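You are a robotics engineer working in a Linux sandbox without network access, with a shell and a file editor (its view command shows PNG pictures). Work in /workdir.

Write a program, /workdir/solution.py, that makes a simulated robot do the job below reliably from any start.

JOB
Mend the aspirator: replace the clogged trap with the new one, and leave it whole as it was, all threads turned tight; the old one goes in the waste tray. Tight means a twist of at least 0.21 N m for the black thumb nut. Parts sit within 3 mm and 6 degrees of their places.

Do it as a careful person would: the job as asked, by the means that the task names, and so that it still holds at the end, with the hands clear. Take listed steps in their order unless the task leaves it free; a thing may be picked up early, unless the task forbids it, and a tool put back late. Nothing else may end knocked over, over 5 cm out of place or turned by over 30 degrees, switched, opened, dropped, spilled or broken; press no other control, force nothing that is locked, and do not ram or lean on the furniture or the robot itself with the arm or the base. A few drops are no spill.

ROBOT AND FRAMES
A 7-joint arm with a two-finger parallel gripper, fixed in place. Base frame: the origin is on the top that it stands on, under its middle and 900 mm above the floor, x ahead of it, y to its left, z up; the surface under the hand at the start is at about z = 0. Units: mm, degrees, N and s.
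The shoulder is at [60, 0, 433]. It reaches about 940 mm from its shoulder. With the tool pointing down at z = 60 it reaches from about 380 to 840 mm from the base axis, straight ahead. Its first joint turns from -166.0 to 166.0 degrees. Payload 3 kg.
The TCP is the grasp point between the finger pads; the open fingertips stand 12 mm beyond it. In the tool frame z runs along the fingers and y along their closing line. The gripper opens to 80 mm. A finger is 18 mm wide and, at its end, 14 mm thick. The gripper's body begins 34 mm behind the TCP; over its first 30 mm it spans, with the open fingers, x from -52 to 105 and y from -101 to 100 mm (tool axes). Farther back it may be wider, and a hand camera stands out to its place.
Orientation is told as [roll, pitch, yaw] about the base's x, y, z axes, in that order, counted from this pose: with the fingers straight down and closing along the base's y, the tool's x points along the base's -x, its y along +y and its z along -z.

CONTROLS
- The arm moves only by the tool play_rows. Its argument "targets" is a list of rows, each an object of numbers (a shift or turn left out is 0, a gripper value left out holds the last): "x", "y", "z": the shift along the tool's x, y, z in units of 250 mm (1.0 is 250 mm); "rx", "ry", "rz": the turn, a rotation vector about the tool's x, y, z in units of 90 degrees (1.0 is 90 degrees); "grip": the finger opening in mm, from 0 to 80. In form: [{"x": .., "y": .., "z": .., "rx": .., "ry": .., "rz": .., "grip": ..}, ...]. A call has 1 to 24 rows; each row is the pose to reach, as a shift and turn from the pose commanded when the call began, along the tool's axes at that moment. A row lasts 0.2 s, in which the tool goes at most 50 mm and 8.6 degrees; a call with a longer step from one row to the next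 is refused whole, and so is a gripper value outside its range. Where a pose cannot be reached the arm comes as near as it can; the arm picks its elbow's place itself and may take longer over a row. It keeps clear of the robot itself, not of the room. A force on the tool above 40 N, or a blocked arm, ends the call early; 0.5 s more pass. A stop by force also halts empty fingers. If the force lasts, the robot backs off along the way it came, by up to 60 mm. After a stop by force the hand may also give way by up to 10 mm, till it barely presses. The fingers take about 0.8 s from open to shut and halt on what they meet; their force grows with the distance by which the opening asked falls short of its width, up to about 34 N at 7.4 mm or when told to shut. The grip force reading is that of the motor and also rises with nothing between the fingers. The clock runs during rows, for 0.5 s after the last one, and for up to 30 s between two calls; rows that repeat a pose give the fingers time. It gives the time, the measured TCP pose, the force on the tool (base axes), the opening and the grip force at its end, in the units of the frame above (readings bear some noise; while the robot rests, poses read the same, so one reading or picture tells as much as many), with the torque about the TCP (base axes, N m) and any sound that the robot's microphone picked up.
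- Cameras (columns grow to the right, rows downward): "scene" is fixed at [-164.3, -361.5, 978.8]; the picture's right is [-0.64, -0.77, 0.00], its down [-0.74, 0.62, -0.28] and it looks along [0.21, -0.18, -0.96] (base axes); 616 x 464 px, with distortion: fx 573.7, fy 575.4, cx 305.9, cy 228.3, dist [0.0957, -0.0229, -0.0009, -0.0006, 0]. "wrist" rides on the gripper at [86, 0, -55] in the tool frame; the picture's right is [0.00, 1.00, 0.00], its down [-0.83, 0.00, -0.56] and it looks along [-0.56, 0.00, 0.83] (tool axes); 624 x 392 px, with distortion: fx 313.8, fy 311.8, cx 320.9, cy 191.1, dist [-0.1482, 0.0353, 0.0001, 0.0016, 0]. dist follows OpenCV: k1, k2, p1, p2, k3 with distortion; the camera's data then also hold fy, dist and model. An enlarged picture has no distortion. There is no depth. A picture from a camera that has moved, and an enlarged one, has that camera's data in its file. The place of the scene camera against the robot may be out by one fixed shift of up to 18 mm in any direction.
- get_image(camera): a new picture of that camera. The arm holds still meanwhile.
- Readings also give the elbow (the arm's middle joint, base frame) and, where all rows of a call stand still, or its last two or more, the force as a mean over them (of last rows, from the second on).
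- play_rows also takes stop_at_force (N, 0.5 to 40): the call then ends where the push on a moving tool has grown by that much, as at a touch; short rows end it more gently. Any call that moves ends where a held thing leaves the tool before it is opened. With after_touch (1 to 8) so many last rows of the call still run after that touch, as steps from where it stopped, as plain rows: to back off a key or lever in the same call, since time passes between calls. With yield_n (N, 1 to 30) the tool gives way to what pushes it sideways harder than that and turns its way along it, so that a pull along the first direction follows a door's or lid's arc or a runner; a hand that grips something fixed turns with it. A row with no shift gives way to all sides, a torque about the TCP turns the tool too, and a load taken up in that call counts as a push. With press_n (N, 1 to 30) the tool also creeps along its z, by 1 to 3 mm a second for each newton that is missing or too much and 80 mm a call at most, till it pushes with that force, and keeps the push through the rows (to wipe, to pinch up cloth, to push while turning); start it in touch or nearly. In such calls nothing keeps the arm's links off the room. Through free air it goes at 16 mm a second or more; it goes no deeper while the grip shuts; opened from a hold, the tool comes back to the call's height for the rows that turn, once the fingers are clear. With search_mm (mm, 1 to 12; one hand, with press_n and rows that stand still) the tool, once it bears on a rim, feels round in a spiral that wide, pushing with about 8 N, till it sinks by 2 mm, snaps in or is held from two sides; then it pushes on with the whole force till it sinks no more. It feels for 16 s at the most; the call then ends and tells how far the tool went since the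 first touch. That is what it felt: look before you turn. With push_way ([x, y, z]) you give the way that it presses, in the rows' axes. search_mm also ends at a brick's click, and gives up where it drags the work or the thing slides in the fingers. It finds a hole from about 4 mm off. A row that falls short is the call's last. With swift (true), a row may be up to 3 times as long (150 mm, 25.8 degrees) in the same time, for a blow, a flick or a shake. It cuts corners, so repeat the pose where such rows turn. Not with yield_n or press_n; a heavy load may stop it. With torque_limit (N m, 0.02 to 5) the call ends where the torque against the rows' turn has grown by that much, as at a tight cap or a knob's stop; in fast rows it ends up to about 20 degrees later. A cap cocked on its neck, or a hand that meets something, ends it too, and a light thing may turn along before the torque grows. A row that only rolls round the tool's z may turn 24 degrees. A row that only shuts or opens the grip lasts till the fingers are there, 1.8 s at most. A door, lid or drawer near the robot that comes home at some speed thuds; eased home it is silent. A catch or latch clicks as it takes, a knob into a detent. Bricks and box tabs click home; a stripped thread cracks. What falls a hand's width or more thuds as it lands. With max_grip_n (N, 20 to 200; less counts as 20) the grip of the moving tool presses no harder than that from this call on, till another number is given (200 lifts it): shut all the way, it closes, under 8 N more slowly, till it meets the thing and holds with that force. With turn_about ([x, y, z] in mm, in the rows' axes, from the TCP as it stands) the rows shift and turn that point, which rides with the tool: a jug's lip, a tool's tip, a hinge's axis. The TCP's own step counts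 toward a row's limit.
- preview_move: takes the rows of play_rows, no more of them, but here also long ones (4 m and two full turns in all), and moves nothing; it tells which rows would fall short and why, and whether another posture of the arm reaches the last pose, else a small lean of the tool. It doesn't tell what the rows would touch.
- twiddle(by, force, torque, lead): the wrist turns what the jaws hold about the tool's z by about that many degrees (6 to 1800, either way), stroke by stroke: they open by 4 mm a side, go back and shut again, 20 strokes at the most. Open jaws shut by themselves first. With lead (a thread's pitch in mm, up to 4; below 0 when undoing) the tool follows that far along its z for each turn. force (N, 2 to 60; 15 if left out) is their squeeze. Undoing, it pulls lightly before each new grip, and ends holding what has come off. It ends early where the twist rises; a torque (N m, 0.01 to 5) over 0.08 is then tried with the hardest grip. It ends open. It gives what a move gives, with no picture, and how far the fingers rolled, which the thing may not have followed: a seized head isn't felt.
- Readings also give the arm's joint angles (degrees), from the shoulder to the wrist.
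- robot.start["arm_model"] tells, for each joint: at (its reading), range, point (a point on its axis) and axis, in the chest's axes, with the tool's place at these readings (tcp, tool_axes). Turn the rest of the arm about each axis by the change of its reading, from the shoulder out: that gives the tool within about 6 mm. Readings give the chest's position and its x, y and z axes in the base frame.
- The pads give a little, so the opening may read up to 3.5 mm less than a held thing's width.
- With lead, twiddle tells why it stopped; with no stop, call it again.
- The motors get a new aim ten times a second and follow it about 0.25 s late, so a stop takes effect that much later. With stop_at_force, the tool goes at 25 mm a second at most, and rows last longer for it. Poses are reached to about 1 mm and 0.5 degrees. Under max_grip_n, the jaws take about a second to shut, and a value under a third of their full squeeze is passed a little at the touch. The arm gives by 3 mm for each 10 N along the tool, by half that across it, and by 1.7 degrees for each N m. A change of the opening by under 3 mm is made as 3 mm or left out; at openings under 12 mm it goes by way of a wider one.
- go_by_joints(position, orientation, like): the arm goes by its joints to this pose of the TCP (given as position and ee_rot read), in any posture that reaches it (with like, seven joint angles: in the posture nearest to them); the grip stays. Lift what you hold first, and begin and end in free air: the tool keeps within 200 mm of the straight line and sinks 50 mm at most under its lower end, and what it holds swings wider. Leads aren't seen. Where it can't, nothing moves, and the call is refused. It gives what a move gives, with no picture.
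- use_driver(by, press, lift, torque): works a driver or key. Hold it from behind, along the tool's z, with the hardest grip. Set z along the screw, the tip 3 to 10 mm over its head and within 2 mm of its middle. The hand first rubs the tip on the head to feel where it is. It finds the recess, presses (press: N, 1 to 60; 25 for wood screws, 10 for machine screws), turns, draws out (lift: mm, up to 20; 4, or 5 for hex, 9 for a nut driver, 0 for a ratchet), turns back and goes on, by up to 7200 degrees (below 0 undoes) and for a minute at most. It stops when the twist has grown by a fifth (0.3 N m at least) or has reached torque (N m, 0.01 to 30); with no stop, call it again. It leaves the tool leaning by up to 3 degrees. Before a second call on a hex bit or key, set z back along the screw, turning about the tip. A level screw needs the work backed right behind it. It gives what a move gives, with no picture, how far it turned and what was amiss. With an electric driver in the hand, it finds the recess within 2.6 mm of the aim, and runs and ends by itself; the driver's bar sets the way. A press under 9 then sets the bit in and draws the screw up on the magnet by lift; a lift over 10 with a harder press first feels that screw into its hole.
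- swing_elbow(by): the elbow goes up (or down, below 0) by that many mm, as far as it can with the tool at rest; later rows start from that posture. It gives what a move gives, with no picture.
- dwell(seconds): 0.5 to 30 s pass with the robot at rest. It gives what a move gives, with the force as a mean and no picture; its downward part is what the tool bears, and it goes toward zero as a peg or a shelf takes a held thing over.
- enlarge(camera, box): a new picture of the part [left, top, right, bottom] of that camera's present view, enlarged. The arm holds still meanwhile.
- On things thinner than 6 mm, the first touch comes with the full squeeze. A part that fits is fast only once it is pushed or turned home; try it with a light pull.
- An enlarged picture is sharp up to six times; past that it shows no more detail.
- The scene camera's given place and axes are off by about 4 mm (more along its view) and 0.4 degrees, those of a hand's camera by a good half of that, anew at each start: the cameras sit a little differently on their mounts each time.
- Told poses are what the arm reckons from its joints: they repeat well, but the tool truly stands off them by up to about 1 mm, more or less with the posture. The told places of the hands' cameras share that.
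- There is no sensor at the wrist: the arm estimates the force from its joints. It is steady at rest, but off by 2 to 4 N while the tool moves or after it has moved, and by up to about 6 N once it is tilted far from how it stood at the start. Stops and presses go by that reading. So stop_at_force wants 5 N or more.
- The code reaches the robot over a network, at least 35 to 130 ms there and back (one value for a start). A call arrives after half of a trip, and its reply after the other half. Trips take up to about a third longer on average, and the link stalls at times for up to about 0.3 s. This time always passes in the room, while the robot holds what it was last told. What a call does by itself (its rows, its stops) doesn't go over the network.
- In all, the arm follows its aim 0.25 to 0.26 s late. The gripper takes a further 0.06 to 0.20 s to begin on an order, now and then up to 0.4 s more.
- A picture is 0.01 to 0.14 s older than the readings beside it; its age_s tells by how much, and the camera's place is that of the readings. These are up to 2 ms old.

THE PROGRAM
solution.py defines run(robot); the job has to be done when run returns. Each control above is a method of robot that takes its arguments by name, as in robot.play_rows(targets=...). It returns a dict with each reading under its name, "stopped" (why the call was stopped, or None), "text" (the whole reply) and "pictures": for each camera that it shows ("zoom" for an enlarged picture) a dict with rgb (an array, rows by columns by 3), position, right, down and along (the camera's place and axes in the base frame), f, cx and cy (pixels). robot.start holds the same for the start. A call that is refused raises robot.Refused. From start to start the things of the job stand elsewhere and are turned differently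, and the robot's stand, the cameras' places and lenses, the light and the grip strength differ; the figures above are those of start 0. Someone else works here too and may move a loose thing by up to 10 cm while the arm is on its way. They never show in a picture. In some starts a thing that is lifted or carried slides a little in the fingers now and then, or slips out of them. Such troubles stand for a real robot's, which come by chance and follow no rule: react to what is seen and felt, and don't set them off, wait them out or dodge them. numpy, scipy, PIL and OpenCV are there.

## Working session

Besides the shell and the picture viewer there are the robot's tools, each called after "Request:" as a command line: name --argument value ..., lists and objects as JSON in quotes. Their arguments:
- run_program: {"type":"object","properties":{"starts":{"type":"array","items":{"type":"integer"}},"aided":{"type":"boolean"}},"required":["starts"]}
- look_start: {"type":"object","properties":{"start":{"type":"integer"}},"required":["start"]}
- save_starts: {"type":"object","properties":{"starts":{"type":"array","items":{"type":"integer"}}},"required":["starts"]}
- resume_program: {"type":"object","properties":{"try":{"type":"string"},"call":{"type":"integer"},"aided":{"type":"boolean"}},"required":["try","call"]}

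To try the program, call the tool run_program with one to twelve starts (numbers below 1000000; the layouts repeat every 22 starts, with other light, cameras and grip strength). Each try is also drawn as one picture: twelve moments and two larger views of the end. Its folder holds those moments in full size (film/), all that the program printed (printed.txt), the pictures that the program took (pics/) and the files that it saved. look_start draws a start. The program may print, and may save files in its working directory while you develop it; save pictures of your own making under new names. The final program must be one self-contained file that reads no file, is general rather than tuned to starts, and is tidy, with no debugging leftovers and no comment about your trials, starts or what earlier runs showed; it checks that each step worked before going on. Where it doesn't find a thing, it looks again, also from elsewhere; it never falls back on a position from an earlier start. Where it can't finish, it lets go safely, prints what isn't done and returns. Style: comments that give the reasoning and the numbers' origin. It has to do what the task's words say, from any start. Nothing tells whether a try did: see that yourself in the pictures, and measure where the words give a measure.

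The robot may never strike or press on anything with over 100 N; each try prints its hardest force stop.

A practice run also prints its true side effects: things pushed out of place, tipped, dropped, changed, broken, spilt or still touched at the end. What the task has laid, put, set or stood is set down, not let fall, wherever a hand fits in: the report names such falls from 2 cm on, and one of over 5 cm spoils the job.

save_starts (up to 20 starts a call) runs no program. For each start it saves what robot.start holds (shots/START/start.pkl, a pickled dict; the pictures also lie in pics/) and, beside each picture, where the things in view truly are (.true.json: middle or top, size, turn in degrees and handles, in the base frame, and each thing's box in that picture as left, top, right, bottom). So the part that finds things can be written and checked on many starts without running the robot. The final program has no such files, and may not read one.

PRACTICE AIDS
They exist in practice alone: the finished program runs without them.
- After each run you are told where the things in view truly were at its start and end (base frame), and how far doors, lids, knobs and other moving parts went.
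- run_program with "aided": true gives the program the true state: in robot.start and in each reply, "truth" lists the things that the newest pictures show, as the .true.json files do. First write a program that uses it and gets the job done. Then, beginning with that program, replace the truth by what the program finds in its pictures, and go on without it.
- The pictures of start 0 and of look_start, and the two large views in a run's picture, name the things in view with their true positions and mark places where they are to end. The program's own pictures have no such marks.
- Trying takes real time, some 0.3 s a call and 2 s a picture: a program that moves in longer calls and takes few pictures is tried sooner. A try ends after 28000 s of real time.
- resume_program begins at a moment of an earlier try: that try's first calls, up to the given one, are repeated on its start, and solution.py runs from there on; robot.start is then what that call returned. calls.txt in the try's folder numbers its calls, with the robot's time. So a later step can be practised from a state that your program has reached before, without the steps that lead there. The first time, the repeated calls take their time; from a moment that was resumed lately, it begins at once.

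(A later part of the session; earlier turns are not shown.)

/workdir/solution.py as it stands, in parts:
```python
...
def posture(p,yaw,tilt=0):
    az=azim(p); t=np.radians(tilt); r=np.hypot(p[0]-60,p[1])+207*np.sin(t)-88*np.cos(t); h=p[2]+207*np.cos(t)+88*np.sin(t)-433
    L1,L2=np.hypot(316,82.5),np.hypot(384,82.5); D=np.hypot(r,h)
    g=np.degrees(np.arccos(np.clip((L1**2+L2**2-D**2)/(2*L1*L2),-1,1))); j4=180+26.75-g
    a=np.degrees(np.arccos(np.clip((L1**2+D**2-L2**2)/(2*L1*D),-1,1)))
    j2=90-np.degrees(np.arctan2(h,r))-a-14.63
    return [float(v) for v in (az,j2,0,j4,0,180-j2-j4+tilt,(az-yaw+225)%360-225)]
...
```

Request:
run_program --starts '[0,3,6,9]' --aided true

```text
start 0: the program ran to its end; ended at 96 s after 93 calls; force stops 0; side effects: none; picture: runs/010_start0/film.png
truly, at the start (base frame, mm): new trap middle [154.0, -316.0, 40.0], turned 73.0 degrees; blue baffle middle [23.0, -532.0, 107.0], turned -97.0 degrees; clear dome middle [23.0, -532.0, 117.0], turned -97.0 degrees; clamp bar middle [23.0, -532.0, 136.0], turned -97.0 degrees; black thumb nut middle [30.0, -479.0, 149.0], turned -97.0 degrees; black thumb nut middle [16.0, -586.0, 149.0], turned -97.0 degrees; suction waste top [44.0, -762.0, 12.0], turned -97.0 degrees; aspirator middle [30.0, -533.0, 81.0], turned -97.0 degrees; leaflet middle [346.0, -613.0, 133.0], turned -111.0 degrees; aspirator board middle [23.0, -532.0, 4.0], turned -97.0 degrees; rumpled scrub top middle [299.0, -82.0, 44.0], its own corners (two of the hem, then the upper outer ends) [[295.0, -176.0, 3.0], [281.0, -69.0, 2.0], [417.0, -177.0, 12.0], [231.0, -143.0, 1.0]], the middle of its top edge [345.0, 24.0, 5.0], 12% lying open
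truly, at the end (base frame, mm): new trap middle [154.0, -316.0, 40.0], turned 73.0 degrees; blue baffle middle [23.0, -532.0, 107.0], turned -97.0 degrees; clear dome middle [23.0, -532.0, 117.0], turned -97.0 degrees; clamp bar middle [23.0, -532.0, 136.0], turned -97.0 degrees; black thumb nut middle [30.0, -479.0, 149.0], turned -139.0 degrees; black thumb nut middle [16.0, -586.0, 149.0], turned -101.0 degrees; suction waste top [44.0, -762.0, 12.0], turned -97.0 degrees; aspirator middle [30.0, -533.0, 81.0], turned -97.0 degrees; aspirator board middle [23.0, -532.0, 4.0], turned -97.0 degrees; waste tray middle [44.0, -762.0, 22.0], turned -97.0 degrees; leaflet middle [346.0, -613.0, 133.0], turned -111.0 degrees
loat64(29.8), 0.0), (np.float64(36.1), 0.03), (np.float64(41.8), 0.0), (np.float64(48.1), 0.03)]
44.3:0.02 40.1:0.01 36.1:0.11 31.9:0.17 28.1:0.06 24.1:-0.08 20.2:0.03 16.1:-0.03 12.1:0.1 8.2:0.19 4.1:0.1 0.2:0.21 -3.6:0.24 -7.6:0.32 -11.4:0.47 -15.6:0.42 -19.4:0.51 -23.3:0.54 -27.5:0.41 -31.7:0.35 -35.9:0.3 -39.9:0.18 -44.0:0.1 -46.9:0.58 -51.0:0.66 -55.1:0.78 -58.9:0.89 -62.8:0.79 -66.9:0.69 -71.1:0.48 -75.0:0.41 -79.0:0.38 -83.3:0.41 -87.4:0.39 -91.4:0.34 -95.9:0.23 -99.8:0.23 -103.8:0.19 -108.2:0.04 -111.3:0.55 -115.0:0.79 -119.0:0.8 -123.3:0.58 -127.1:0.55 -131.1:0.48
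{'name': 'black thumb nut', 'centre': [30.0, -479.0, 149.0], 'size': [30.0, 30.0, 16.0], 'yaw': -139.0, 'tilt': 0, 'foot_top_z': [141.0, 157.0]} [  30. -479.  149.] -97.0
gbj t 60.9 [15.7, -585.7, 228.9] [0.0, 0.1, -49.3] F [-1.4, -0.3, -0.9] T [0.14, -0.12, 0.05] w 45.1 0.1 q [-92  23  -3 119   2  38 -46]  
[-94.  23.   0. 119.   0.  37. -45.] [  16. -586.  229.]
nut t 66.5 [16.3, -586.2, 155.9] [0.0, 0.1, -49.3] F [-0.7, -0.5, 0.1] T [-0.24, 0.27, 0.32] w 29.2 33.5 q [-91  32  -3 118   3  30 -47]  
[(np.float64(5.5), 0.06), (np.float64(11.5), 0.06), (np.float64(17.7), -0.04), (np.float64(23.5), 0.05), (np.float64(29.7), 0.07), (np.float64(35.7), 0.07), (np.float64(41.7), -0.14), (np.float64(47.8), -0.07)]
lim t 74.5 [16.3, -585.9, 156.1] [-0.2, 0.0, -5.2] F [-1.3, -0.5, -0.3] T [0.02, -0.17, -0.03] w 29.2 33.3 q [-101   32    6  118   -7   30  -84] stopped in row 3: the torque grew by the amount asked; the commanded pose is now the measu 
stopped in row 3: the torque grew by the amount asked; the commanded pose is now the measured one 44.09401467103652
[0.18, -0.16, 0.04]
43.0
[0.15, -0.17, 0.08]
lim t 83.3 [16.3, -586.1, 155.9] [-0.1, -0.1, -38.9] F [-1.2, -3.2, -0.8] T [0.04, 0.02, -0.11] w 29.2 33.9 q [-94  32   0 118   1  29 -56] stopped in row 12: the torque grew by the amount asked; the commanded pose is now the meas 
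stopped in row 12: the torque grew by the amount asked; the commanded pose is now the measured one 10.39401467103653
[0.01, 0.0, -0.04]
9.0
[0.18, -0.09, 0.1]
lim t 89.9 [16.2, -586.3, 155.7] [0.0, -0.1, -53.4] F [-1.1, 0.0, 0.8] T [0.38, -0.52, -0.01] w 29.2 34.1 q [-91  32  -3 118   4  30 -44] stopped in row 6: the torque grew by the amount asked; the commanded pose is now the measu 
stopped in row 6: the torque grew by the amount asked; the commanded pose is now the measured one -4.10598532896347
[0.0, -0.01, 0.09]
-4.0
[0.17, -0.26, 0.06]
real 301.2730531692505

start 3: the program ran to its end; ended at 99 s after 100 calls; force stops 0; side effects: none; picture: runs/010_start3/film.png
truly, at the start (base frame, mm): new trap middle [556.0, 544.0, 40.0], turned 143.0 degrees; blue baffle middle [355.0, 376.0, 107.0], turned -124.0 degrees; clear dome middle [355.0, 376.0, 117.0], turned -124.0 degrees; clamp bar middle [355.0, 376.0, 136.0], turned -124.0 degrees; black thumb nut middle [385.0, 421.0, 149.0], turned -124.0 degrees; black thumb nut middle [325.0, 331.0, 149.0], turned -124.0 degrees; suction waste top [270.0, 162.0, 12.0], turned -124.0 degrees; leaflet middle [596.0, 222.0, 133.0], turned -116.0 degrees; aspirator middle [361.0, 372.0, 81.0], turned -124.0 degrees; aspirator board middle [355.0, 376.0, 4.0], turned -124.0 degrees; waste tray middle [270.0, 162.0, 22.0], turned -124.0 degrees
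truly, at the end (base frame, mm): new trap middle [557.0, 544.0, 40.0], turned 143.0 degrees; blue baffle middle [355.0, 376.0, 107.0], turned -124.0 degrees; clear dome middle [355.0, 376.0, 117.0], turned -124.0 degrees; clamp bar middle [355.0, 376.0, 136.0], turned -124.0 degrees; black thumb nut middle [385.0, 421.0, 149.0], turned -168.0 degrees; black thumb nut middle [325.0, 331.0, 149.0], turned -120.0 degrees; suction waste top [270.0, 162.0, 12.0], turned -124.0 degrees; aspirator middle [361.0, 372.0, 81.0], turned -124.0 degrees; aspirator board middle [355.0, 376.0, 4.0], turned -124.0 degrees; waste tray middle [270.0, 162.0, 22.0], turned -124.0 degrees; leaflet middle [596.0, 222.0, 133.0], turned -116.0 degrees
, 0.08), (np.float64(29.8), 0.08), (np.float64(35.9), 0.04), (np.float64(41.6), 0.07), (np.float64(47.7), 0.27)]
43.7:0.22 39.9:0.03 35.8:0.17 31.9:0.24 28.1:0.26 23.9:0.01 20.0:0.17 16.0:0.19 11.9:0.19 8.0:0.09 4.2:0.15 0.1:-0.02 -4.0:0.24 -7.9:0.29 -11.9:0.32 -16.2:0.22 -20.3:0.15 -24.0:0.31 -27.7:0.31 -31.3:0.59 -35.6:0.39 -39.4:0.49 -43.1:0.56 -47.3:0.66 -51.1:0.74 -54.9:0.98 -58.7:0.9 -63.0:0.92 -66.9:0.7 -71.1:0.57 -75.2:0.69 -79.2:0.4 -83.4:0.42 -87.6:0.49 -92.0:0.2 -95.9:0.38 -100.3:0.09 -104.1:0.01 -106.7:0.6 -111.0:0.64 -114.9:0.69 -119.1:0.68 -123.4:0.63 -127.6:0.58 -131.5:0.45
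{'name': 'black thumb nut', 'centre': [385.0, 421.0, 149.0], 'size': [30.0, 30.0, 16.0], 'yaw': -168.0, 'tilt': 0, 'foot_top_z': [141.0, 157.0]} [385. 421. 149.] -124.0
gbj t 60.5 [325.0, 331.1, 228.8] [-0.2, -0.1, 96.2] F [-1.3, -0.5, 0.1] T [-0.05, 0.1, -0.1] w 45.1 0.0 q [ 57   2  -6 152   0  26 -45]  
[ 51.   2.   0. 152.   0.  26. -45.] [325. 331. 229.]
nut t 70.7 [324.4, 331.4, 155.7] [0.3, 0.1, 96.6] F [0.2, -0.2, 0.2] T [-0.1, 0.08, 0.07] w 29.0 36.1 q [ 55  16  -3 150   4  14 -48]  
[(np.float64(5.5), -0.17), (np.float64(11.7), 0.02), (np.float64(17.8), -0.01), (np.float64(23.9), -0.01), (np.float64(29.8), -0.02), (np.float64(35.8), -0.14), (np.float64(42.0), -0.06), (np.float64(48.1), 0.09)]
lim t 79.0 [324.4, 331.5, 155.7] [0.1, 0.0, 129.7] F [-1.4, -0.4, 1.2] T [0.11, 0.25, -0.19] w 29.0 36.2 q [ 46  16   4 150  -4  14 -75] stopped in row 6: the torque grew by the amount asked; the commanded pose is now the measu 
stopped in row 6: the torque grew by the amount asked; the commanded pose is now the measured one 33.3809116710043
[0.05, 0.27, -0.07]
33.0
[0.08, 0.06, 0.0]
lim t 83.6 [324.4, 331.5, 155.6] [0.3, 0.0, 127.5] F [-1.4, 0.2, 1.0] T [-0.02, -0.1, -0.06] w 29.0 36.3 q [ 46  16   4 150  -4  14 -73] stopped in row 3: the torque grew by the amount asked; the commanded pose is now the measu 
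stopped in row 3: the torque grew by the amount asked; the commanded pose is now the measured one 31.18091167100431
[-0.11, -0.04, 0.02]
31.0
[-0.02, -0.17, 0.09]
lim t 93.2 [324.4, 331.7, 155.4] [0.0, 0.0, 83.0] F [-0.2, -1.1, -0.6] T [0.03, -0.45, -0.27] w 27.4 36.4 q [ 56  16  -3 151   4  14 -34] stopped in row 16: the torque grew by the amount asked; the commanded pose is now the meas 
stopped in row 16: the torque grew by the amount asked; the commanded pose is now the measured one -13.31908832899569
[0.06, -0.49, 0.18]
4.0
[-0.08, 0.11, 0.25]
real 296.145387172699

start 6: the program ran to its end; ended at 90 s after 93 calls; force stops 0; side effects: none; picture: runs/010_start6/film.png
truly, at the start (base frame, mm): new trap middle [261.0, -333.0, 40.0], turned -102.0 degrees; blue baffle middle [160.0, -492.0, 107.0], turned -80.0 degrees; clear dome middle [160.0, -492.0, 117.0], turned -80.0 degrees; clamp bar middle [161.0, -492.0, 136.0], turned -80.0 degrees; black thumb nut middle [151.0, -439.0, 149.0], turned -80.0 degrees; black thumb nut middle [170.0, -545.0, 149.0], turned -80.0 degrees; suction waste top [250.0, -704.0, 12.0], turned -80.0 degrees; aspirator middle [168.0, -491.0, 81.0], turned -80.0 degrees; aspirator board middle [161.0, -492.0, 4.0], turned -80.0 degrees
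truly, at the end (base frame, mm): new trap middle [261.0, -333.0, 40.0], turned -102.0 degrees; blue baffle middle [161.0, -492.0, 107.0], turned -80.0 degrees; clear dome middle [161.0, -492.0, 117.0], turned -80.0 degrees; clamp bar middle [161.0, -492.0, 136.0], turned -80.0 degrees; black thumb nut middle [151.0, -439.0, 149.0], turned -124.0 degrees; black thumb nut middle [170.0, -545.0, 149.0], turned -70.0 degrees; suction waste top [250.0, -705.0, 12.0], turned -80.0 degrees; aspirator middle [168.0, -491.0, 81.0], turned -80.0 degrees; aspirator board middle [161.0, -492.0, 4.0], turned -80.0 degrees; waste tray middle [250.0, -705.0, 22.0], turned -80.0 degrees; leaflet middle [487.0, -458.0, 133.0], turned -72.0 degrees
t64(29.6), 0.1), (np.float64(35.6), 0.01), (np.float64(41.5), 0.08), (np.float64(47.7), 0.03)]
43.9:0.14 40.0:0.12 36.0:0.13 32.0:0.14 27.8:0.2 23.7:0.16 19.8:0.2 15.9:0.09 11.9:0.07 7.8:0.08 4.0:0.17 -0.0:0.16 -4.0:0.18 -7.8:0.32 -12.0:0.24 -15.8:0.31 -19.6:0.11 -24.1:0.07 -27.9:0.13 -32.4:-0.05 -36.5:-0.23 -39.6:0.27 -43.4:0.34 -47.3:0.38 -51.2:0.5 -55.2:0.44 -59.0:0.6 -62.8:0.67 -66.7:0.68 -71.3:0.47 -75.1:0.39 -79.4:0.41 -83.4:0.42 -87.6:0.19 -91.6:0.3 -96.0:0.2 -100.3:0.04 -104.3:0.04 -108.4:-0.12 -111.2:0.59 -115.0:0.79 -119.1:0.72 -123.3:0.71 -127.6:0.44 -131.5:0.29
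{'name': 'black thumb nut', 'centre': [151.0, -439.0, 149.0], 'size': [30.0, 30.0, 16.0], 'yaw': -124.0, 'tilt': 0, 'foot_top_z': [141.0, 157.0]} [ 151. -439.  149.] -80.0
gbj t 54.8 [170.5, -545.1, 229.4] [0.1, 0.0, -33.4] F [-0.6, 0.4, 1.0] T [0.02, 0.12, -0.06] w 45.2 0.2 q [-76  19  -3 126   2  35 -46]  
[-79.  19.   0. 126.   0.  35. -45.] [ 170. -545.  229.]
nut t 62.5 [169.8, -544.7, 156.2] [0.0, 0.0, -33.8] F [0.8, 1.7, 1.5] T [-0.25, 0.36, 0.02] w 29.0 41.5 q [-77  29  -1 125   1  26 -46]  
[(np.float64(5.2), -0.34), (np.float64(11.3), -0.2), (np.float64(17.4), -0.17), (np.float64(23.3), -0.15), (np.float64(29.7), -0.17), (np.float64(35.5), -0.22), (np.float64(41.8), -0.09), (np.float64(47.6), -0.17)]
lim t 69.9 [169.6, -545.0, 156.3] [0.2, 0.0, 10.1] F [-1.5, -0.2, 2.5] T [0.04, -0.01, -0.16] w 29.0 40.8 q [-86  29   7 125  -7  27 -84] stopped in row 3: the torque grew by the amount asked; the commanded pose is now the measu 
stopped in row 3: the torque grew by the amount asked; the commanded pose is now the measured one 43.68901687323461
[0.23, 0.09, -0.06]
43.0
[0.11, -0.01, 0.0]
lim t 78.7 [169.7, -544.8, 156.1] [0.1, -0.1, -18.2] F [1.2, 1.5, 0.9] T [-0.19, 0.08, -0.23] w 29.0 40.7 q [-80  29   1 125  -1  26 -60] stopped in row 11: the torque grew by the amount asked; the commanded pose is now the meas 
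stopped in row 11: the torque grew by the amount asked; the commanded pose is now the measured one 15.389016873234624
[-0.28, 0.03, -0.11]
15.0
[-0.01, -0.03, -0.08]
lim t 84.0 [169.7, -544.7, 156.0] [0.0, -0.2, -23.7] F [-0.2, 1.0, 0.8] T [-0.38, 0.19, -0.09] w 29.0 41.1 q [-79  29   0 125   0  26 -55] stopped in row 3: the torque grew by the amount asked; the commanded pose is now the measu 
stopped in row 3: the torque grew by the amount asked; the commanded pose is now the measured one 9.889016873234624
[-0.4, 0.27, -0.01]
10.0
[-0.03, 0.11, 0.0]
real 282.4548017978668

start 9: the program ran to its end; ended at 102 s after 96 calls; force stops 0; side effects: none; picture: runs/010_start9/film.png
truly, at the start (base frame, mm): new trap middle [722.0, 305.0, 40.0], turned 71.0 degrees; blue baffle middle [494.0, 242.0, 107.0], turned -146.0 degrees; clear dome middle [494.0, 242.0, 117.0], turned -146.0 degrees; clamp bar middle [494.0, 242.0, 136.0], turned -146.0 degrees; black thumb nut middle [539.0, 272.0, 149.0], turned -146.0 degrees; black thumb nut middle [449.0, 212.0, 149.0], turned -146.0 degrees; suction waste top [336.0, 75.0, 12.0], turned -146.0 degrees; aspirator middle [498.0, 236.0, 81.0], turned -146.0 degrees; aspirator board middle [494.0, 242.0, 4.0], turned -146.0 degrees; waste tray middle [336.0, 75.0, 22.0], turned -146.0 degrees
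truly, at the end (base frame, mm): new trap middle [722.0, 305.0, 40.0], turned 71.0 degrees; blue baffle middle [494.0, 242.0, 107.0], turned -146.0 degrees; clear dome middle [494.0, 242.0, 117.0], turned -146.0 degrees; clamp bar middle [494.0, 242.0, 136.0], turned -146.0 degrees; black thumb nut middle [539.0, 272.0, 149.0], turned 172.0 degrees; black thumb nut middle [449.0, 212.0, 149.0], turned -160.0 degrees; suction waste top [336.0, 75.0, 12.0], turned -146.0 degrees; aspirator middle [498.0, 236.0, 81.0], turned -146.0 degrees; aspirator board middle [494.0, 242.0, 4.0], turned -146.0 degrees; waste tray middle [336.0, 75.0, 22.0], turned -146.0 degrees; leaflet middle [641.0, -9.0, 133.0], turned -145.0 degrees
t64(23.9), 0.19), (np.float64(29.7), 0.16), (np.float64(35.9), 0.1), (np.float64(41.9), 0.2), (np.float64(47.8), 0.14)]
43.8:0.16 39.9:0.15 35.9:0.15 31.9:0.21 27.9:0.14 24.0:0.21 19.9:0.14 15.8:0.04 12.1:0.04 7.9:0.24 4.2:0.14 0.0:0.3 -3.9:0.21 -7.5:0.38 -11.8:0.31 -15.9:0.3 -20.2:0.13 -23.6:0.36 -27.5:0.34 -31.6:0.2 -35.2:0.41 -39.2:0.46 -43.2:0.6 -47.1:0.7 -50.9:0.64 -54.8:0.77 -58.7:0.66 -62.8:0.56 -67.2:0.66 -71.2:0.58 -75.3:0.42 -79.7:0.29 -83.6:0.38 -87.7:0.38 -91.8:0.25 -95.9:0.34 -100.1:0.01 -103.3:0.53 -106.9:0.73 -111.1:0.66 -115.4:0.56 -119.4:0.51 -123.4:0.52 -127.4:0.44 -131.6:0.38
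{'name': 'black thumb nut', 'centre': [539.0, 272.0, 149.0], 'size': [30.0, 30.0, 16.0], 'yaw': 172.0, 'tilt': 0, 'foot_top_z': [141.0, 157.0]} [539. 272. 149.] -146.0
gbj t 57.2 [449.8, 212.1, 228.8] [0.1, 0.1, 73.7] F [0.3, 0.2, 0.5] T [0.05, 0.18, 0.12] w 45.1 0.0 q [ 36   5  -7 148   1  27 -46]  
[ 29.   5.   0. 148.   0.  27. -45.] [449. 212. 229.]
nut t 69.2 [449.1, 211.5, 156.1] [0.0, 0.1, 73.5] F [-2.5, 1.3, 1.2] T [0.0, 0.28, 0.16] w 29.0 33.4 q [ 34  17  -4 147   5  16 -48]  
[(np.float64(5.2), -0.11), (np.float64(11.4), 0.04), (np.float64(17.6), -0.18), (np.float64(23.4), -0.11), (np.float64(29.5), -0.06), (np.float64(35.6), -0.12), (np.float64(41.6), -0.04), (np.float64(47.8), 0.02)]
lim t 77.5 [449.2, 211.6, 156.2] [0.1, 0.0, 113.6] F [-0.1, -0.3, 1.2] T [0.13, 0.01, 0.05] w 29.0 33.4 q [ 24  17   4 147  -4  16 -82] stopped in row 4: the torque grew by the amount asked; the commanded pose is now the measu 
stopped in row 4: the torque grew by the amount asked; the commanded pose is now the measured one 40.010183741360976
[0.0, 0.06, 0.14]
40.0
[0.05, 0.03, 0.17]
lim t 87.7 [449.0, 211.4, 156.1] [0.0, -0.1, 63.4] F [-0.2, 1.8, 0.5] T [0.03, 0.47, -0.09] w 27.4 32.7 q [ 34  17  -4 147   5  16 -39] stopped in row 18: the torque grew by the amount asked; the commanded pose is now the meas 
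stopped in row 18: the torque grew by the amount asked; the commanded pose is now the measured one -10.189816258639013
[0.12, 0.61, 0.0]
7.0
[0.0, 0.04, 0.15]
lim t 95.5 [449.1, 211.6, 155.7] [0.0, 0.0, 41.7] F [-1.6, -0.1, -1.0] T [-0.05, -0.22, -0.23] w 27.4 33.4 q [ 38  17  -8 147   9  16 -20] stopped in row 9: the torque grew by the amount asked; the commanded pose is now the measu 
stopped in row 9: the torque grew by the amount asked; the commanded pose is now the measured one -31.88981625863903
[-0.14, -0.14, -0.03]
-14.0
[0.19, -0.06, 0.16]
real 313.9524173736572
```

```bash
cd /workdir; for d in $(ls -d runs/* | tail -4); do echo $d; cat $d/printed.txt | sed 's/stopped in row.*/STOP/' | cut -c1-700; done
```

```text
runs/010_start0
gbj t 1.9 [29.7, -478.7, 229.0] [0.1, 0.2, -48.5] F [-1.7, -0.5, -0.3] T [0.11, -0.36, 0.1] w 80.0 0.1 q [-91   9  -3 141   1  29 -46]  
[-94.   9.   0. 141.   0.  29. -45.] [  30. -479.  229.]
nut t 9.8 [29.9, -479.1, 155.6] [0.0, -0.4, -48.5] F [-1.4, -0.4, -1.2] T [-0.2, -0.05, 0.14] w 29.2 34.1 q [-91  21  -2 140   3  18 -48]  
[(np.float64(5.7), 0.19), (np.float64(12.1), 0.26), (np.float64(17.7), 0.2), (np.float64(23.8), 0.06), (np.float64(29.8), 0.0), (np.float64(36.1), 0.03), (np.float64(41.8), 0.0), (np.float64(48.1), 0.03)]
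44.3:0.02 40.1:0.01 36.1:0.11 31.9:0.17 28.1:0.06 24.1:-0.08 20.2:0.03 16.1:-0.03 12.1:0.1 8.2:0.19 4.1:0.1 0.2:0.21 -3.6:0.24 -7.6:0.32 -11.4:0.47 -15.6:0.42 -19.4:0.51 -23.3:0.54 -27.5:0.41 -31.7:0.35 -35.9:0.3 -39.9:0.18 -44.0:0.1 -46.9:0.58 -51.0:0.66 -55.1:0.78 -58.9:0.89 -62.8:0.79 -66.9:0.69 -71.1:0.48 -75.0:0.41 -79.0:0.38 -83.3:0.41 -87.4:0.39 -91.4:0.34 -95.9:0.23 -99.8:0.23 -103.8:0.19 -108.2:0.04 -111.3:0.55 -115.0:0.79 -119.0:0.8 -123.3:0.58 -127.1:0.55 -131.1:0.48
{'name': 'black thumb nut', 'centre': [30.0, -479.0, 149.0], 'size': [30.0, 30.0, 16.0], 'yaw': -139.0, 'tilt': 0, 'foot_top_z': [141.0, 157.0]} [  30. -479.  149.] -97.0
gbj t 60.9 [15.7, -585.7, 228.9] [0.0, 0.1, -49.3] F [-1.4, -0.3, -0.9] T [0.14, -0.12, 0.05] w 45.1 0.1 q [-92  23  -3 119   2  38 -46]  
[-94.  23.   0. 119.   0.  37. -45.] [  16. -586.  229.]
nut t 66.5 [16.3, -586.2, 155.9] [0.0, 0.1, -49.3] F [-0.7, -0.5, 0.1] T [-0.24, 0.27, 0.32] w 29.2 33.5 q [-91  32  -3 118   3  30 -47]  
[(np.float64(5.5), 0.06), (np.float64(11.5), 0.06), (np.float64(17.7), -0.04), (np.float64(23.5), 0.05), (np.float64(29.7), 0.07), (np.float64(35.7), 0.07), (np.float64(41.7), -0.14), (np.float64(47.8), -0.07)]
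lim t 74.5 [16.3, -585.9, 156.1] [-0.2, 0.0, -5.2] F [-1.3, -0.5, -0.3] T [0.02, -0.17, -0.03] w 29.2 33.3 q [-101   32    6  118   -7   30  -84] STOP
STOP
[0.18, -0.16, 0.04]
43.0
[0.15, -0.17, 0.08]
lim t 83.3 [16.3, -586.1, 155.9] [-0.1, -0.1, -38.9] F [-1.2, -3.2, -0.8] T [0.04, 0.02, -0.11] w 29.2 33.9 q [-94  32   0 118   1  29 -56] STOP
STOP
[0.01, 0.0, -0.04]
9.0
[0.18, -0.09, 0.1]
lim t 89.9 [16.2, -586.3, 155.7] [0.0, -0.1, -53.4] F [-1.1, 0.0, 0.8] T [0.38, -0.52, -0.01] w 29.2 34.1 q [-91  32  -3 118   4  30 -44] STOP
STOP
[0.0, -0.01, 0.09]
-4.0
[0.17, -0.26, 0.06]
real 301.2730531692505
runs/010_start3
gbj t 2.7 [384.8, 420.7, 229.0] [0.0, 0.2, 97.5] F [-0.7, 0.5, -0.6] T [-0.05, 0.01, 0.17] w 79.9 0.0 q [ 51  16   2 131  -1  33 -44]  
[ 52.  16.   0. 131.   0.  33. -45.] [385. 421. 229.]
nut t 13.8 [384.9, 421.2, 155.7] [0.0, -0.3, 96.9] F [-1.5, -2.0, 1.4] T [-0.01, 0.4, 0.2] w 29.0 35.9 q [ 50  26   2 130  -2  24 -44]  
[(np.float64(5.7), -0.02), (np.float64(11.7), 0.11), (np.float64(17.8), 0.08), (np.float64(24.1), 0.08), (np.float64(29.8), 0.08), (np.float64(35.9), 0.04), (np.float64(41.6), 0.07), (np.float64(47.7), 0.27)]
43.7:0.22 39.9:0.03 35.8:0.17 31.9:0.24 28.1:0.26 23.9:0.01 20.0:0.17 16.0:0.19 11.9:0.19 8.0:0.09 4.2:0.15 0.1:-0.02 -4.0:0.24 -7.9:0.29 -11.9:0.32 -16.2:0.22 -20.3:0.15 -24.0:0.31 -27.7:0.31 -31.3:0.59 -35.6:0.39 -39.4:0.49 -43.1:0.56 -47.3:0.66 -51.1:0.74 -54.9:0.98 -58.7:0.9 -63.0:0.92 -66.9:0.7 -71.1:0.57 -75.2:0.69 -79.2:0.4 -83.4:0.42 -87.6:0.49 -92.0:0.2 -95.9:0.38 -100.3:0.09 -104.1:0.01 -106.7:0.6 -111.0:0.64 -114.9:0.69 -119.1:0.68 -123.4:0.63 -127.6:0.58 -131.5:0.45
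{'name': 'black thumb nut', 'centre': [385.0, 421.0, 149.0], 'size': [30.0, 30.0, 16.0], 'yaw': -168.0, 'tilt': 0, 'foot_top_z': [141.0, 157.0]} [385. 421. 149.] -124.0
gbj t 60.5 [325.0, 331.1, 228.8] [-0.2, -0.1, 96.2] F [-1.3, -0.5, 0.1] T [-0.05, 0.1, -0.1] w 45.1 0.0 q [ 57   2  -6 152   0  26 -45]  
[ 51.   2.   0. 152.   0.  26. -45.] [325. 331. 229.]
nut t 70.7 [324.4, 331.4, 155.7] [0.3, 0.1, 96.6] F [0.2, -0.2, 0.2] T [-0.1, 0.08, 0.07] w 29.0 36.1 q [ 55  16  -3 150   4  14 -48]  
[(np.float64(5.5), -0.17), (np.float64(11.7), 0.02), (np.float64(17.8), -0.01), (np.float64(23.9), -0.01), (np.float64(29.8), -0.02), (np.float64(35.8), -0.14), (np.float64(42.0), -0.06), (np.float64(48.1), 0.09)]
lim t 79.0 [324.4, 331.5, 155.7] [0.1, 0.0, 129.7] F [-1.4, -0.4, 1.2] T [0.11, 0.25, -0.19] w 29.0 36.2 q [ 46  16   4 150  -4  14 -75] STOP
STOP
[0.05, 0.27, -0.07]
33.0
[0.08, 0.06, 0.0]
lim t 83.6 [324.4, 331.5, 155.6] [0.3, 0.0, 127.5] F [-1.4, 0.2, 1.0] T [-0.02, -0.1, -0.06] w 29.0 36.3 q [ 46  16   4 150  -4  14 -73] STOP
STOP
[-0.11, -0.04, 0.02]
31.0
[-0.02, -0.17, 0.09]
lim t 93.2 [324.4, 331.7, 155.4] [0.0, 0.0, 83.0] F [-0.2, -1.1, -0.6] T [0.03, -0.45, -0.27] w 27.4 36.4 q [ 56  16  -3 151   4  14 -34] STOP
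STOP
[0.06, -0.49, 0.18]
4.0
[-0.08, 0.11, 0.25]
real 296.145387172699
runs/010_start6
gbj t 2.2 [151.3, -438.8, 228.9] [-0.1, 0.2, -33.0] F [-1.3, 2.3, 0.1] T [-0.12, -0.03, 0.05] w 79.9 0.0 q [-83   5   5 147  -1  27 -44]  
[-78.   5.   0. 147.   0.  27. -45.] [ 151. -439.  229.]
nut t 7.6 [151.2, -438.9, 155.9] [0.1, -0.4, -33.4] F [0.2, 5.1, 2.5] T [-0.57, 0.08, 0.22] w 29.0 40.8 q [-76  18  -2 146   3  16 -47]  
[(np.float64(5.6), -0.01), (np.float64(11.5), -0.06), (np.float64(17.5), 0.05), (np.float64(23.6), 0.18), (np.float64(29.6), 0.1), (np.float64(35.6), 0.01), (np.float64(41.5), 0.08), (np.float64(47.7), 0.03)]
43.9:0.14 40.0:0.12 36.0:0.13 32.0:0.14 27.8:0.2 23.7:0.16 19.8:0.2 15.9:0.09 11.9:0.07 7.8:0.08 4.0:0.17 -0.0:0.16 -4.0:0.18 -7.8:0.32 -12.0:0.24 -15.8:0.31 -19.6:0.11 -24.1:0.07 -27.9:0.13 -32.4:-0.05 -36.5:-0.23 -39.6:0.27 -43.4:0.34 -47.3:0.38 -51.2:0.5 -55.2:0.44 -59.0:0.6 -62.8:0.67 -66.7:0.68 -71.3:0.47 -75.1:0.39 -79.4:0.41 -83.4:0.42 -87.6:0.19 -91.6:0.3 -96.0:0.2 -100.3:0.04 -104.3:0.04 -108.4:-0.12 -111.2:0.59 -115.0:0.79 -119.1:0.72 -123.3:0.71 -127.6:0.44 -131.5:0.29
{'name': 'black thumb nut', 'centre': [151.0, -439.0, 149.0], 'size': [30.0, 30.0, 16.0], 'yaw': -124.0, 'tilt': 0, 'foot_top_z': [141.0, 157.0]} [ 151. -439.  149.] -80.0
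gbj t 54.8 [170.5, -545.1, 229.4] [0.1, 0.0, -33.4] F [-0.6, 0.4, 1.0] T [0.02, 0.12, -0.06] w 45.2 0.2 q [-76  19  -3 126   2  35 -46]  
[-79.  19.   0. 126.   0.  35. -45.] [ 170. -545.  229.]
nut t 62.5 [169.8, -544.7, 156.2] [0.0, 0.0, -33.8] F [0.8, 1.7, 1.5] T [-0.25, 0.36, 0.02] w 29.0 41.5 q [-77  29  -1 125   1  26 -46]  
[(np.float64(5.2), -0.34), (np.float64(11.3), -0.2), (np.float64(17.4), -0.17), (np.float64(23.3), -0.15), (np.float64(29.7), -0.17), (np.float64(35.5), -0.22), (np.float64(41.8), -0.09), (np.float64(47.6), -0.17)]
lim t 69.9 [169.6, -545.0, 156.3] [0.2, 0.0, 10.1] F [-1.5, -0.2, 2.5] T [0.04, -0.01, -0.16] w 29.0 40.8 q [-86  29   7 125  -7  27 -84] STOP
STOP
[0.23, 0.09, -0.06]
43.0
[0.11, -0.01, 0.0]
lim t 78.7 [169.7, -544.8, 156.1] [0.1, -0.1, -18.2] F [1.2, 1.5, 0.9] T [-0.19, 0.08, -0.23] w 29.0 40.7 q [-80  29   1 125  -1  26 -60] STOP
STOP
[-0.28, 0.03, -0.11]
15.0
[-0.01, -0.03, -0.08]
lim t 84.0 [169.7, -544.7, 156.0] [0.0, -0.2, -23.7] F [-0.2, 1.0, 0.8] T [-0.38, 0.19, -0.09] w 29.0 41.1 q [-79  29   0 125   0  26 -55] STOP
STOP
[-0.4, 0.27, -0.01]
10.0
[-0.03, 0.11, 0.0]
real 282.4548017978668
runs/010_start9
gbj t 2.7 [538.8, 272.5, 228.8] [-0.2, 0.2, 74.7] F [-0.4, 1.8, 0.7] T [-0.1, 0.1, 0.23] w 79.9 0.1 q [ 30  18   0 127   0  34 -45]  
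[ 30.  18.   0. 127.   0.  34. -45.] [539. 272. 229.]
nut t 7.8 [538.6, 271.8, 156.3] [0.3, 0.0, 74.6] F [-0.9, -0.7, 0.2] T [0.22, 0.3, 0.17] w 29.3 33.4 q [ 29  28   0 126   0  26 -45]  
[(np.float64(5.8), 0.06), (np.float64(11.7), 0.12), (np.float64(17.8), 0.22), (np.float64(23.9), 0.19), (np.float64(29.7), 0.16), (np.float64(35.9), 0.1), (np.float64(41.9), 0.2), (np.float64(47.8), 0.14)]
43.8:0.16 39.9:0.15 35.9:0.15 31.9:0.21 27.9:0.14 24.0:0.21 19.9:0.14 15.8:0.04 12.1:0.04 7.9:0.24 4.2:0.14 0.0:0.3 -3.9:0.21 -7.5:0.38 -11.8:0.31 -15.9:0.3 -20.2:0.13 -23.6:0.36 -27.5:0.34 -31.6:0.2 -35.2:0.41 -39.2:0.46 -43.2:0.6 -47.1:0.7 -50.9:0.64 -54.8:0.77 -58.7:0.66 -62.8:0.56 -67.2:0.66 -71.2:0.58 -75.3:0.42 -79.7:0.29 -83.6:0.38 -87.7:0.38 -91.8:0.25 -95.9:0.34 -100.1:0.01 -103.3:0.53 -106.9:0.73 -111.1:0.66 -115.4:0.56 -119.4:0.51 -123.4:0.52 -127.4:0.44 -131.6:0.38
{'name': 'black thumb nut', 'centre': [539.0, 272.0, 149.0], 'size': [30.0, 30.0, 16.0], 'yaw': 172.0, 'tilt': 0, 'foot_top_z': [141.0, 157.0]} [539. 272. 149.] -146.0
gbj t 57.2 [449.8, 212.1, 228.8] [0.1, 0.1, 73.7] F [0.3, 0.2, 0.5] T [0.05, 0.18, 0.12] w 45.1 0.0 q [ 36   5  -7 148   1  27 -46]  
[ 29.   5.   0. 148.   0.  27. -45.] [449. 212. 229.]
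nut t 69.2 [449.1, 211.5, 156.1] [0.0, 0.1, 73.5] F [-2.5, 1.3, 1.2] T [0.0, 0.28, 0.16] w 29.0 33.4 q [ 34  17  -4 147   5  16 -48]  
[(np.float64(5.2), -0.11), (np.float64(11.4), 0.04), (np.float64(17.6), -0.18), (np.float64(23.4), -0.11), (np.float64(29.5), -0.06), (np.float64(35.6), -0.12), (np.float64(41.6), -0.04), (np.float64(47.8), 0.02)]
lim t 77.5 [449.2, 211.6, 156.2] [0.1, 0.0, 113.6] F [-0.1, -0.3, 1.2] T [0.13, 0.01, 0.05] w 29.0 33.4 q [ 24  17   4 147  -4  16 -82] STOP
STOP
[0.0, 0.06, 0.14]
40.0
[0.05, 0.03, 0.17]
lim t 87.7 [449.0, 211.4, 156.1] [0.0, -0.1, 63.4] F [-0.2, 1.8, 0.5] T [0.03, 0.47, -0.09] w 27.4 32.7 q [ 34  17  -4 147   5  16 -39] STOP
STOP
[0.12, 0.61, 0.0]
7.0
[0.0, 0.04, 0.15]
lim t 95.5 [449.1, 211.6, 155.7] [0.0, 0.0, 41.7] F [-1.6, -0.1, -1.0] T [-0.05, -0.22, -0.23] w 27.4 33.4 q [ 38  17  -8 147   9  16 -20] STOP
STOP
[-0.14, -0.14, -0.03]
-14.0
[0.19, -0.06, 0.16]
real 313.9524173736572
```

```bash
cd /workdir
mkdir -p src; cat > dev/geo.py <<'E'
import pickle, numpy as np, cv2, sys
from scipy.spatial.transform import Rotation as Rot
from scipy.optimize import least_squares
def proj(pic,P,cal=np.zeros(6)):
    R=np.stack([pic['right'],pic['down'],pic['along']],1); c=pic['position']+R@cal[:3]; R=R@Rot.from_rotvec(cal[3:],degrees=True).as_matrix()
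    Q=(P-c)@R; return np.stack([pic['f']*Q[...,0]/Q[...,2]+pic['cx'],pic['f']*Q[...,1]/Q[...,2]+pic['cy']],-1)
def circ(c,r,n=60,a0=0,a1=360):
    a=np.radians(np.linspace(a0,a1,n,endpoint=False)); return np.array(c)+r*np.stack([np.cos(a),np.sin(a),0*a],1)
def edges(pic,uv,nrm,W):
    img=cv2.GaussianBlur(pic['rgb'].astype(np.float32),(0,0),1.0); s=np.arange(-W-1,W+2)
    q=(uv[:,None]+s[None,:,None]*nrm[:,None]).astype(np.float32)
    pr=cv2.remap(img,q[...,0],q[...,1],cv2.INTER_LINEAR,borderMode=cv2.BORDER_REPLICATE)
    g=np.linalg.norm(pr[:,2:]-pr[:,:-2],axis=2); k=np.clip(np.argmax(g*np.exp(-(s[1:-1]/W)**2),1),1,2*W-1); i=np.arange(len(uv))
    a,b,c=g[i,k-1],g[i,k],g[i,k+1]; d=np.clip(0.5*(a-c)/np.minimum(a-2*b+c,-1e-6),-1,1)
    return uv+(s[1:-1][k]+d)[:,None]*nrm,b
def fit(pics,fn,x0,Ws=(14,8,5,3),cal=None,prior=None):
    x=np.array(x0,float)
    for W in Ws:
        obs=[]
        for j,pic in enumerate(pics):
            for k,P in enumerate(fn(x,j)[0]):
                uv=proj(pic,P,fn(x,j)[1]); t=np.gradient(uv,axis=0); n=np.stack([t[:,1],-t[:,0]],1); n/=np.linalg.norm(n,axis=1)[:,None]
                e,g=edges(pic,uv,n,W); obs.append((j,k,e,n,np.minimum(g/8,1)))
        def res(x):
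            F=[fn(x,j) for j in range(len(pics))]
            r=[w*((proj(pics[j],F[j][0][k],F[j][1])-e)*n).sum(1) for j,k,e,n,w in obs]
            return np.concatenate(r+([prior(x)] if prior else []))
        x=least_squares(res,x,loss='cauchy',f_scale=W/4).x
    return x,np.median(np.abs(res(x)))
E
cat > dev/g1.py <<'E'
import sys; sys.path.insert(0,'dev')
from geo import *
L=pickle.load(open('runs/008_start4/log.pkl','rb'))
idx=[1,2,4,5,7,8,10,11]; N=[np.array([481,212,157.]),np.array([390,154,157.])]
Z=np.zeros(6); pts=[]
for j,i in enumerate(idx):
    best=None
    for dx in (-3,0,3):
      for dy in (-3,0,3):
        x,r=fit([L[i]],lambda x,_:([circ([x[0],x[1],157],4.3),circ([x[0],x[1],157],14.8)],Z),N[j%2][:2]+[dx,dy],Ws=(14,8))
        if best is None or r<best[1]: best=(x,r)
    x,r=fit([L[i]],lambda x,_:([circ([x[0],x[1],157],x[2]),circ([x[0],x[1],157],x[3])],Z),[*best[0],4.3,14.8],Ws=(6,4,3))
    print(i,x.round(2),round(r,2)); pts.append(proj(L[i],np.array([x[0],x[1],157])))
def res(x):
    r=[(proj(L[i],np.array([*x[6+2*(j%2):8+2*(j%2)],157]),x[:6])-pts[j])/L[i]['f']*170/0.2 for j,i in enumerate(idx)]
    return np.concatenate(r+[x[:3]/2.5,x[3:6]/0.25])
s=least_squares(res,[0]*6+[481,212,390,154]); print(s.x.round(2),(res(s.x)[:16]*0.2).round(2)); cal=s.x[:6]
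c=(s.x[6:8]+s.x[8:10])/2; print(c,np.linalg.norm(s.x[6:8]-s.x[8:10])); pickle.dump((cal,s.x),open('dev/cal4.pkl','wb'))
def ring(pics,r,z,tag,a=(0,360),c=c,Ws=(8,5,3,3)):
    x,e=fit(pics,lambda x,j:([circ([*c,x[1]],x[0],60,*a)],cal),[r,z],Ws); print(tag,'r,z',x.round(2),round(e,2))
ring([L[47],L[48]],29,100,'housing out'); ring([L[47],L[48]],24,100,'housing in'); ring([L[47],L[48]],5.8,117,'stem top'); ring([L[47],L[48]],4.8,117.5,'stem top')
ring([L[41]],29,103,'flange'); ring([L[41]],12.5,121.5,'knob'); ring([L[34]],29,130,'dome top');ring([L[34]],28,131,'dome top')
ring([L[25]],2.8,153,'tip',c=s.x[6:8]);ring([L[26]],2.8,153,'tip',c=s.x[8:10])
def free(i,r,z,c0,tag):
    x,e=fit([L[i]],lambda x,j:([circ([x[0],x[1],z],x[2])],cal),[*c0,r],(14,8,5,3)); print(tag,x.round(2),round(e,2))
free(47,24,100,c,'hin');free(48,24,100,c,'hin');free(41,29,103,c,'flange'); free(17,4.3,24,[501,342],'nut'); free(17,14.8,24,[501,342],'nut')
import json
for s_ in range(40):
    t={x['name']:x for x in json.load(open(f'shots/{s_}/pics/000_scene.true.json'))['things']+json.load(open(f'shots/{s_}/pics/000_wrist.true.json'))['things']}
    if 'leaflet' in t and s_<99:
        b=t['clamp bar']; R=Rot.from_euler('z',-b['yaw'],degrees=True); l=t['leaflet']; o=np.array(b['centre'])
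        q=R.apply(l['centre']-o)[:2]; dy=(l['yaw']-b['yaw']+180)%360-180; Rl=Rot.from_euler('z',dy,degrees=True)
        print(s_,(q+Rl.apply([-210,-96,0])[:2]).round(),(q+Rl.apply([210,-96,0])[:2]).round(),R.apply(t['new trap']['centre']-o)[:2].round(),end=' | ')
E
python3 dev/g1.py
```

```text
1 [477.85 214.24   4.49  14.89] 0.36
2 [387.73 156.7    4.33  14.91] 0.33
4 [483.3 215.    4.5  14.8] 0.27
5 [386.65 150.46   4.08  14.82] 0.26
7 [480.4  212.62   4.26  14.26] 0.19
8 [389.66 150.97   4.43  14.73] 0.3
10 [484.59 212.04   4.07  14.62] 0.26
11 [387.03 150.83   4.13  14.91] 0.31
[-2.7200e+00  9.2400e+00 -1.1000e-01  2.5500e+00  6.3000e-01  4.5000e-01
  4.8201e+02  2.1315e+02  3.8757e+02  1.5194e+02] [ 1.84  1.29 -1.6   1.95 -0.12 -2.1   1.99  0.84 -0.71 -1.99  0.78 -0.32
 -2.15  0.82  0.08 -1.34]
[434.79176431 182.54404009] 112.5426829025592
housing out r,z [ 28.95 101.98] 0.56
housing in r,z [ 25.5  101.95] 0.83
stem top r,z [  5.29 118.86] 0.67
stem top r,z [  4.13 119.7 ] 0.7
flange r,z [ 29.8  106.84] 0.75
knob r,z [ 13.1  121.93] 0.61
dome top r,z [ 29.2  131.23] 0.67
dome top r,z [ 28.16 132.07] 0.72
tip r,z [  2.34 152.62] 0.74
tip r,z [  2.83 153.2 ] 0.22
hin [436.07 185.07  23.36] 0.87
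hin [437.73 181.95  23.4 ] 0.82
flange [435.88 185.57  28.76] 0.33
nut [499.55 342.69   5.15] 0.36
nut [500.4  342.76  15.44] 0.51
0 [-186.  288.] [222. 187.] [-230.  104.] | 2 [-147.  229.] [273. 236.] [-180.  101.] | 3 [-202.  162.] [214. 220.] [-252.   73.] | 4 [-247.  214.] [173. 206.] [-57. 129.] | 10 [-204.  248.] [213. 204.] [-189.   67.] | 12 [-147.  156.] [266. 236.] [-245.  116.] | 15 [-151.  182.] [269. 182.] [-234.  110.] | 17 [-201.  169.] [217. 212.] [-135.  111.] | 19 [-220.  205.] [200. 205.] [-61. 128.] | 21 [-201.  162.] [215. 221.] [-17. 122.] | 22 [-186.  288.] [222. 187.] [-230.  104.] | 23 [-168.  229.] [248. 171.] [-164.  120.] | 24 [-147.  229.] [273. 236.] [-180.  101.] | 25 [-202.  162.] [214. 220.] [-252.   73.] | 26 [-247.  213.] [173. 206.] [-58. 128.] | 27 [-138.  201.] [279. 253.] [-222.   89.] | 29 [-209.  196.] [209. 233.] [-165.  129.] | 31 [-190.  191.] [230. 198.] [-224.   75.] | 32 [-204.  248.] [213. 204.] [-189.   67.] | 34 [-147.  156.] [266. 236.] [-245.  116.] | 35 [-194.  176.] [221. 241.] [-53. 120.] | 36 [-230.  229.] [189. 200.] [-205.  106.] | 37 [-151.  182.] [269. 182.] [-234.  110.] | 38 [-226.  222.] [194. 215.] [-191.  110.] | 39 [-201.  169.] [217. 212.] [-135.  111.] | 
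```

```bash
cd /workdir; cat > dev/g2.py <<'E'
import sys; sys.path.insert(0,'dev')
from geo import *
L=pickle.load(open('runs/008_start4/log.pkl','rb'))
idx=[1,2,4,5,7,8,10,11]; N=[np.array([481,212,157.]),np.array([390,154,157.])]
T=[]
for j,i in enumerate(idx):
    im=L[i]['rgb'][:,:,::-1].copy(); print({k:v for k,v in L[i].items() if k in('f','cx','cy','fy','position')})
    for r in (4.3,15):
        for u in proj(L[i],circ(N[j%2],r)): cv2.circle(im,tuple(int(v) for v in u.round()),1,(0,255,0),-1)
    T.append(cv2.resize(im,(468,291)))
cv2.imwrite('dev/t.png',np.vstack([np.hstack(T[:4]),np.hstack(T[4:])]))
E
python3 dev/g2.py
```

```text
{'position': array([391.2, 232.8, 304.9]), 'f': 1335.4, 'cx': -135.6, 'cy': 375.3}
{'position': array([391. , 232.8, 305.1]), 'f': 1212.8, 'cx': 742.3, 'cy': 490.3}
{'position': array([379.5, 149.2, 304.8]), 'f': 1597.6, 'cx': 314.4, 'cy': 57.0}
{'position': array([379.5, 149.2, 304.8]), 'f': 989.2, 'cx': 323.1, 'cy': 651.6}
{'position': array([470.1, 127.1, 304.6]), 'f': 1277.1, 'cx': 762.1, 'cy': 438.0}
{'position': array([470.1, 127.1, 304.6]), 'f': 1269.2, 'cx': -131.3, 'cy': 437.7}
{'position': array([491.2, 217.4, 304.7]), 'f': 989.2, 'cx': 321.4, 'cy': 651.6}
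{'position': array([491.2, 217.4, 304.6]), 'f': 1618.7, 'cx': 314.4, 'cy': 57.8}
```

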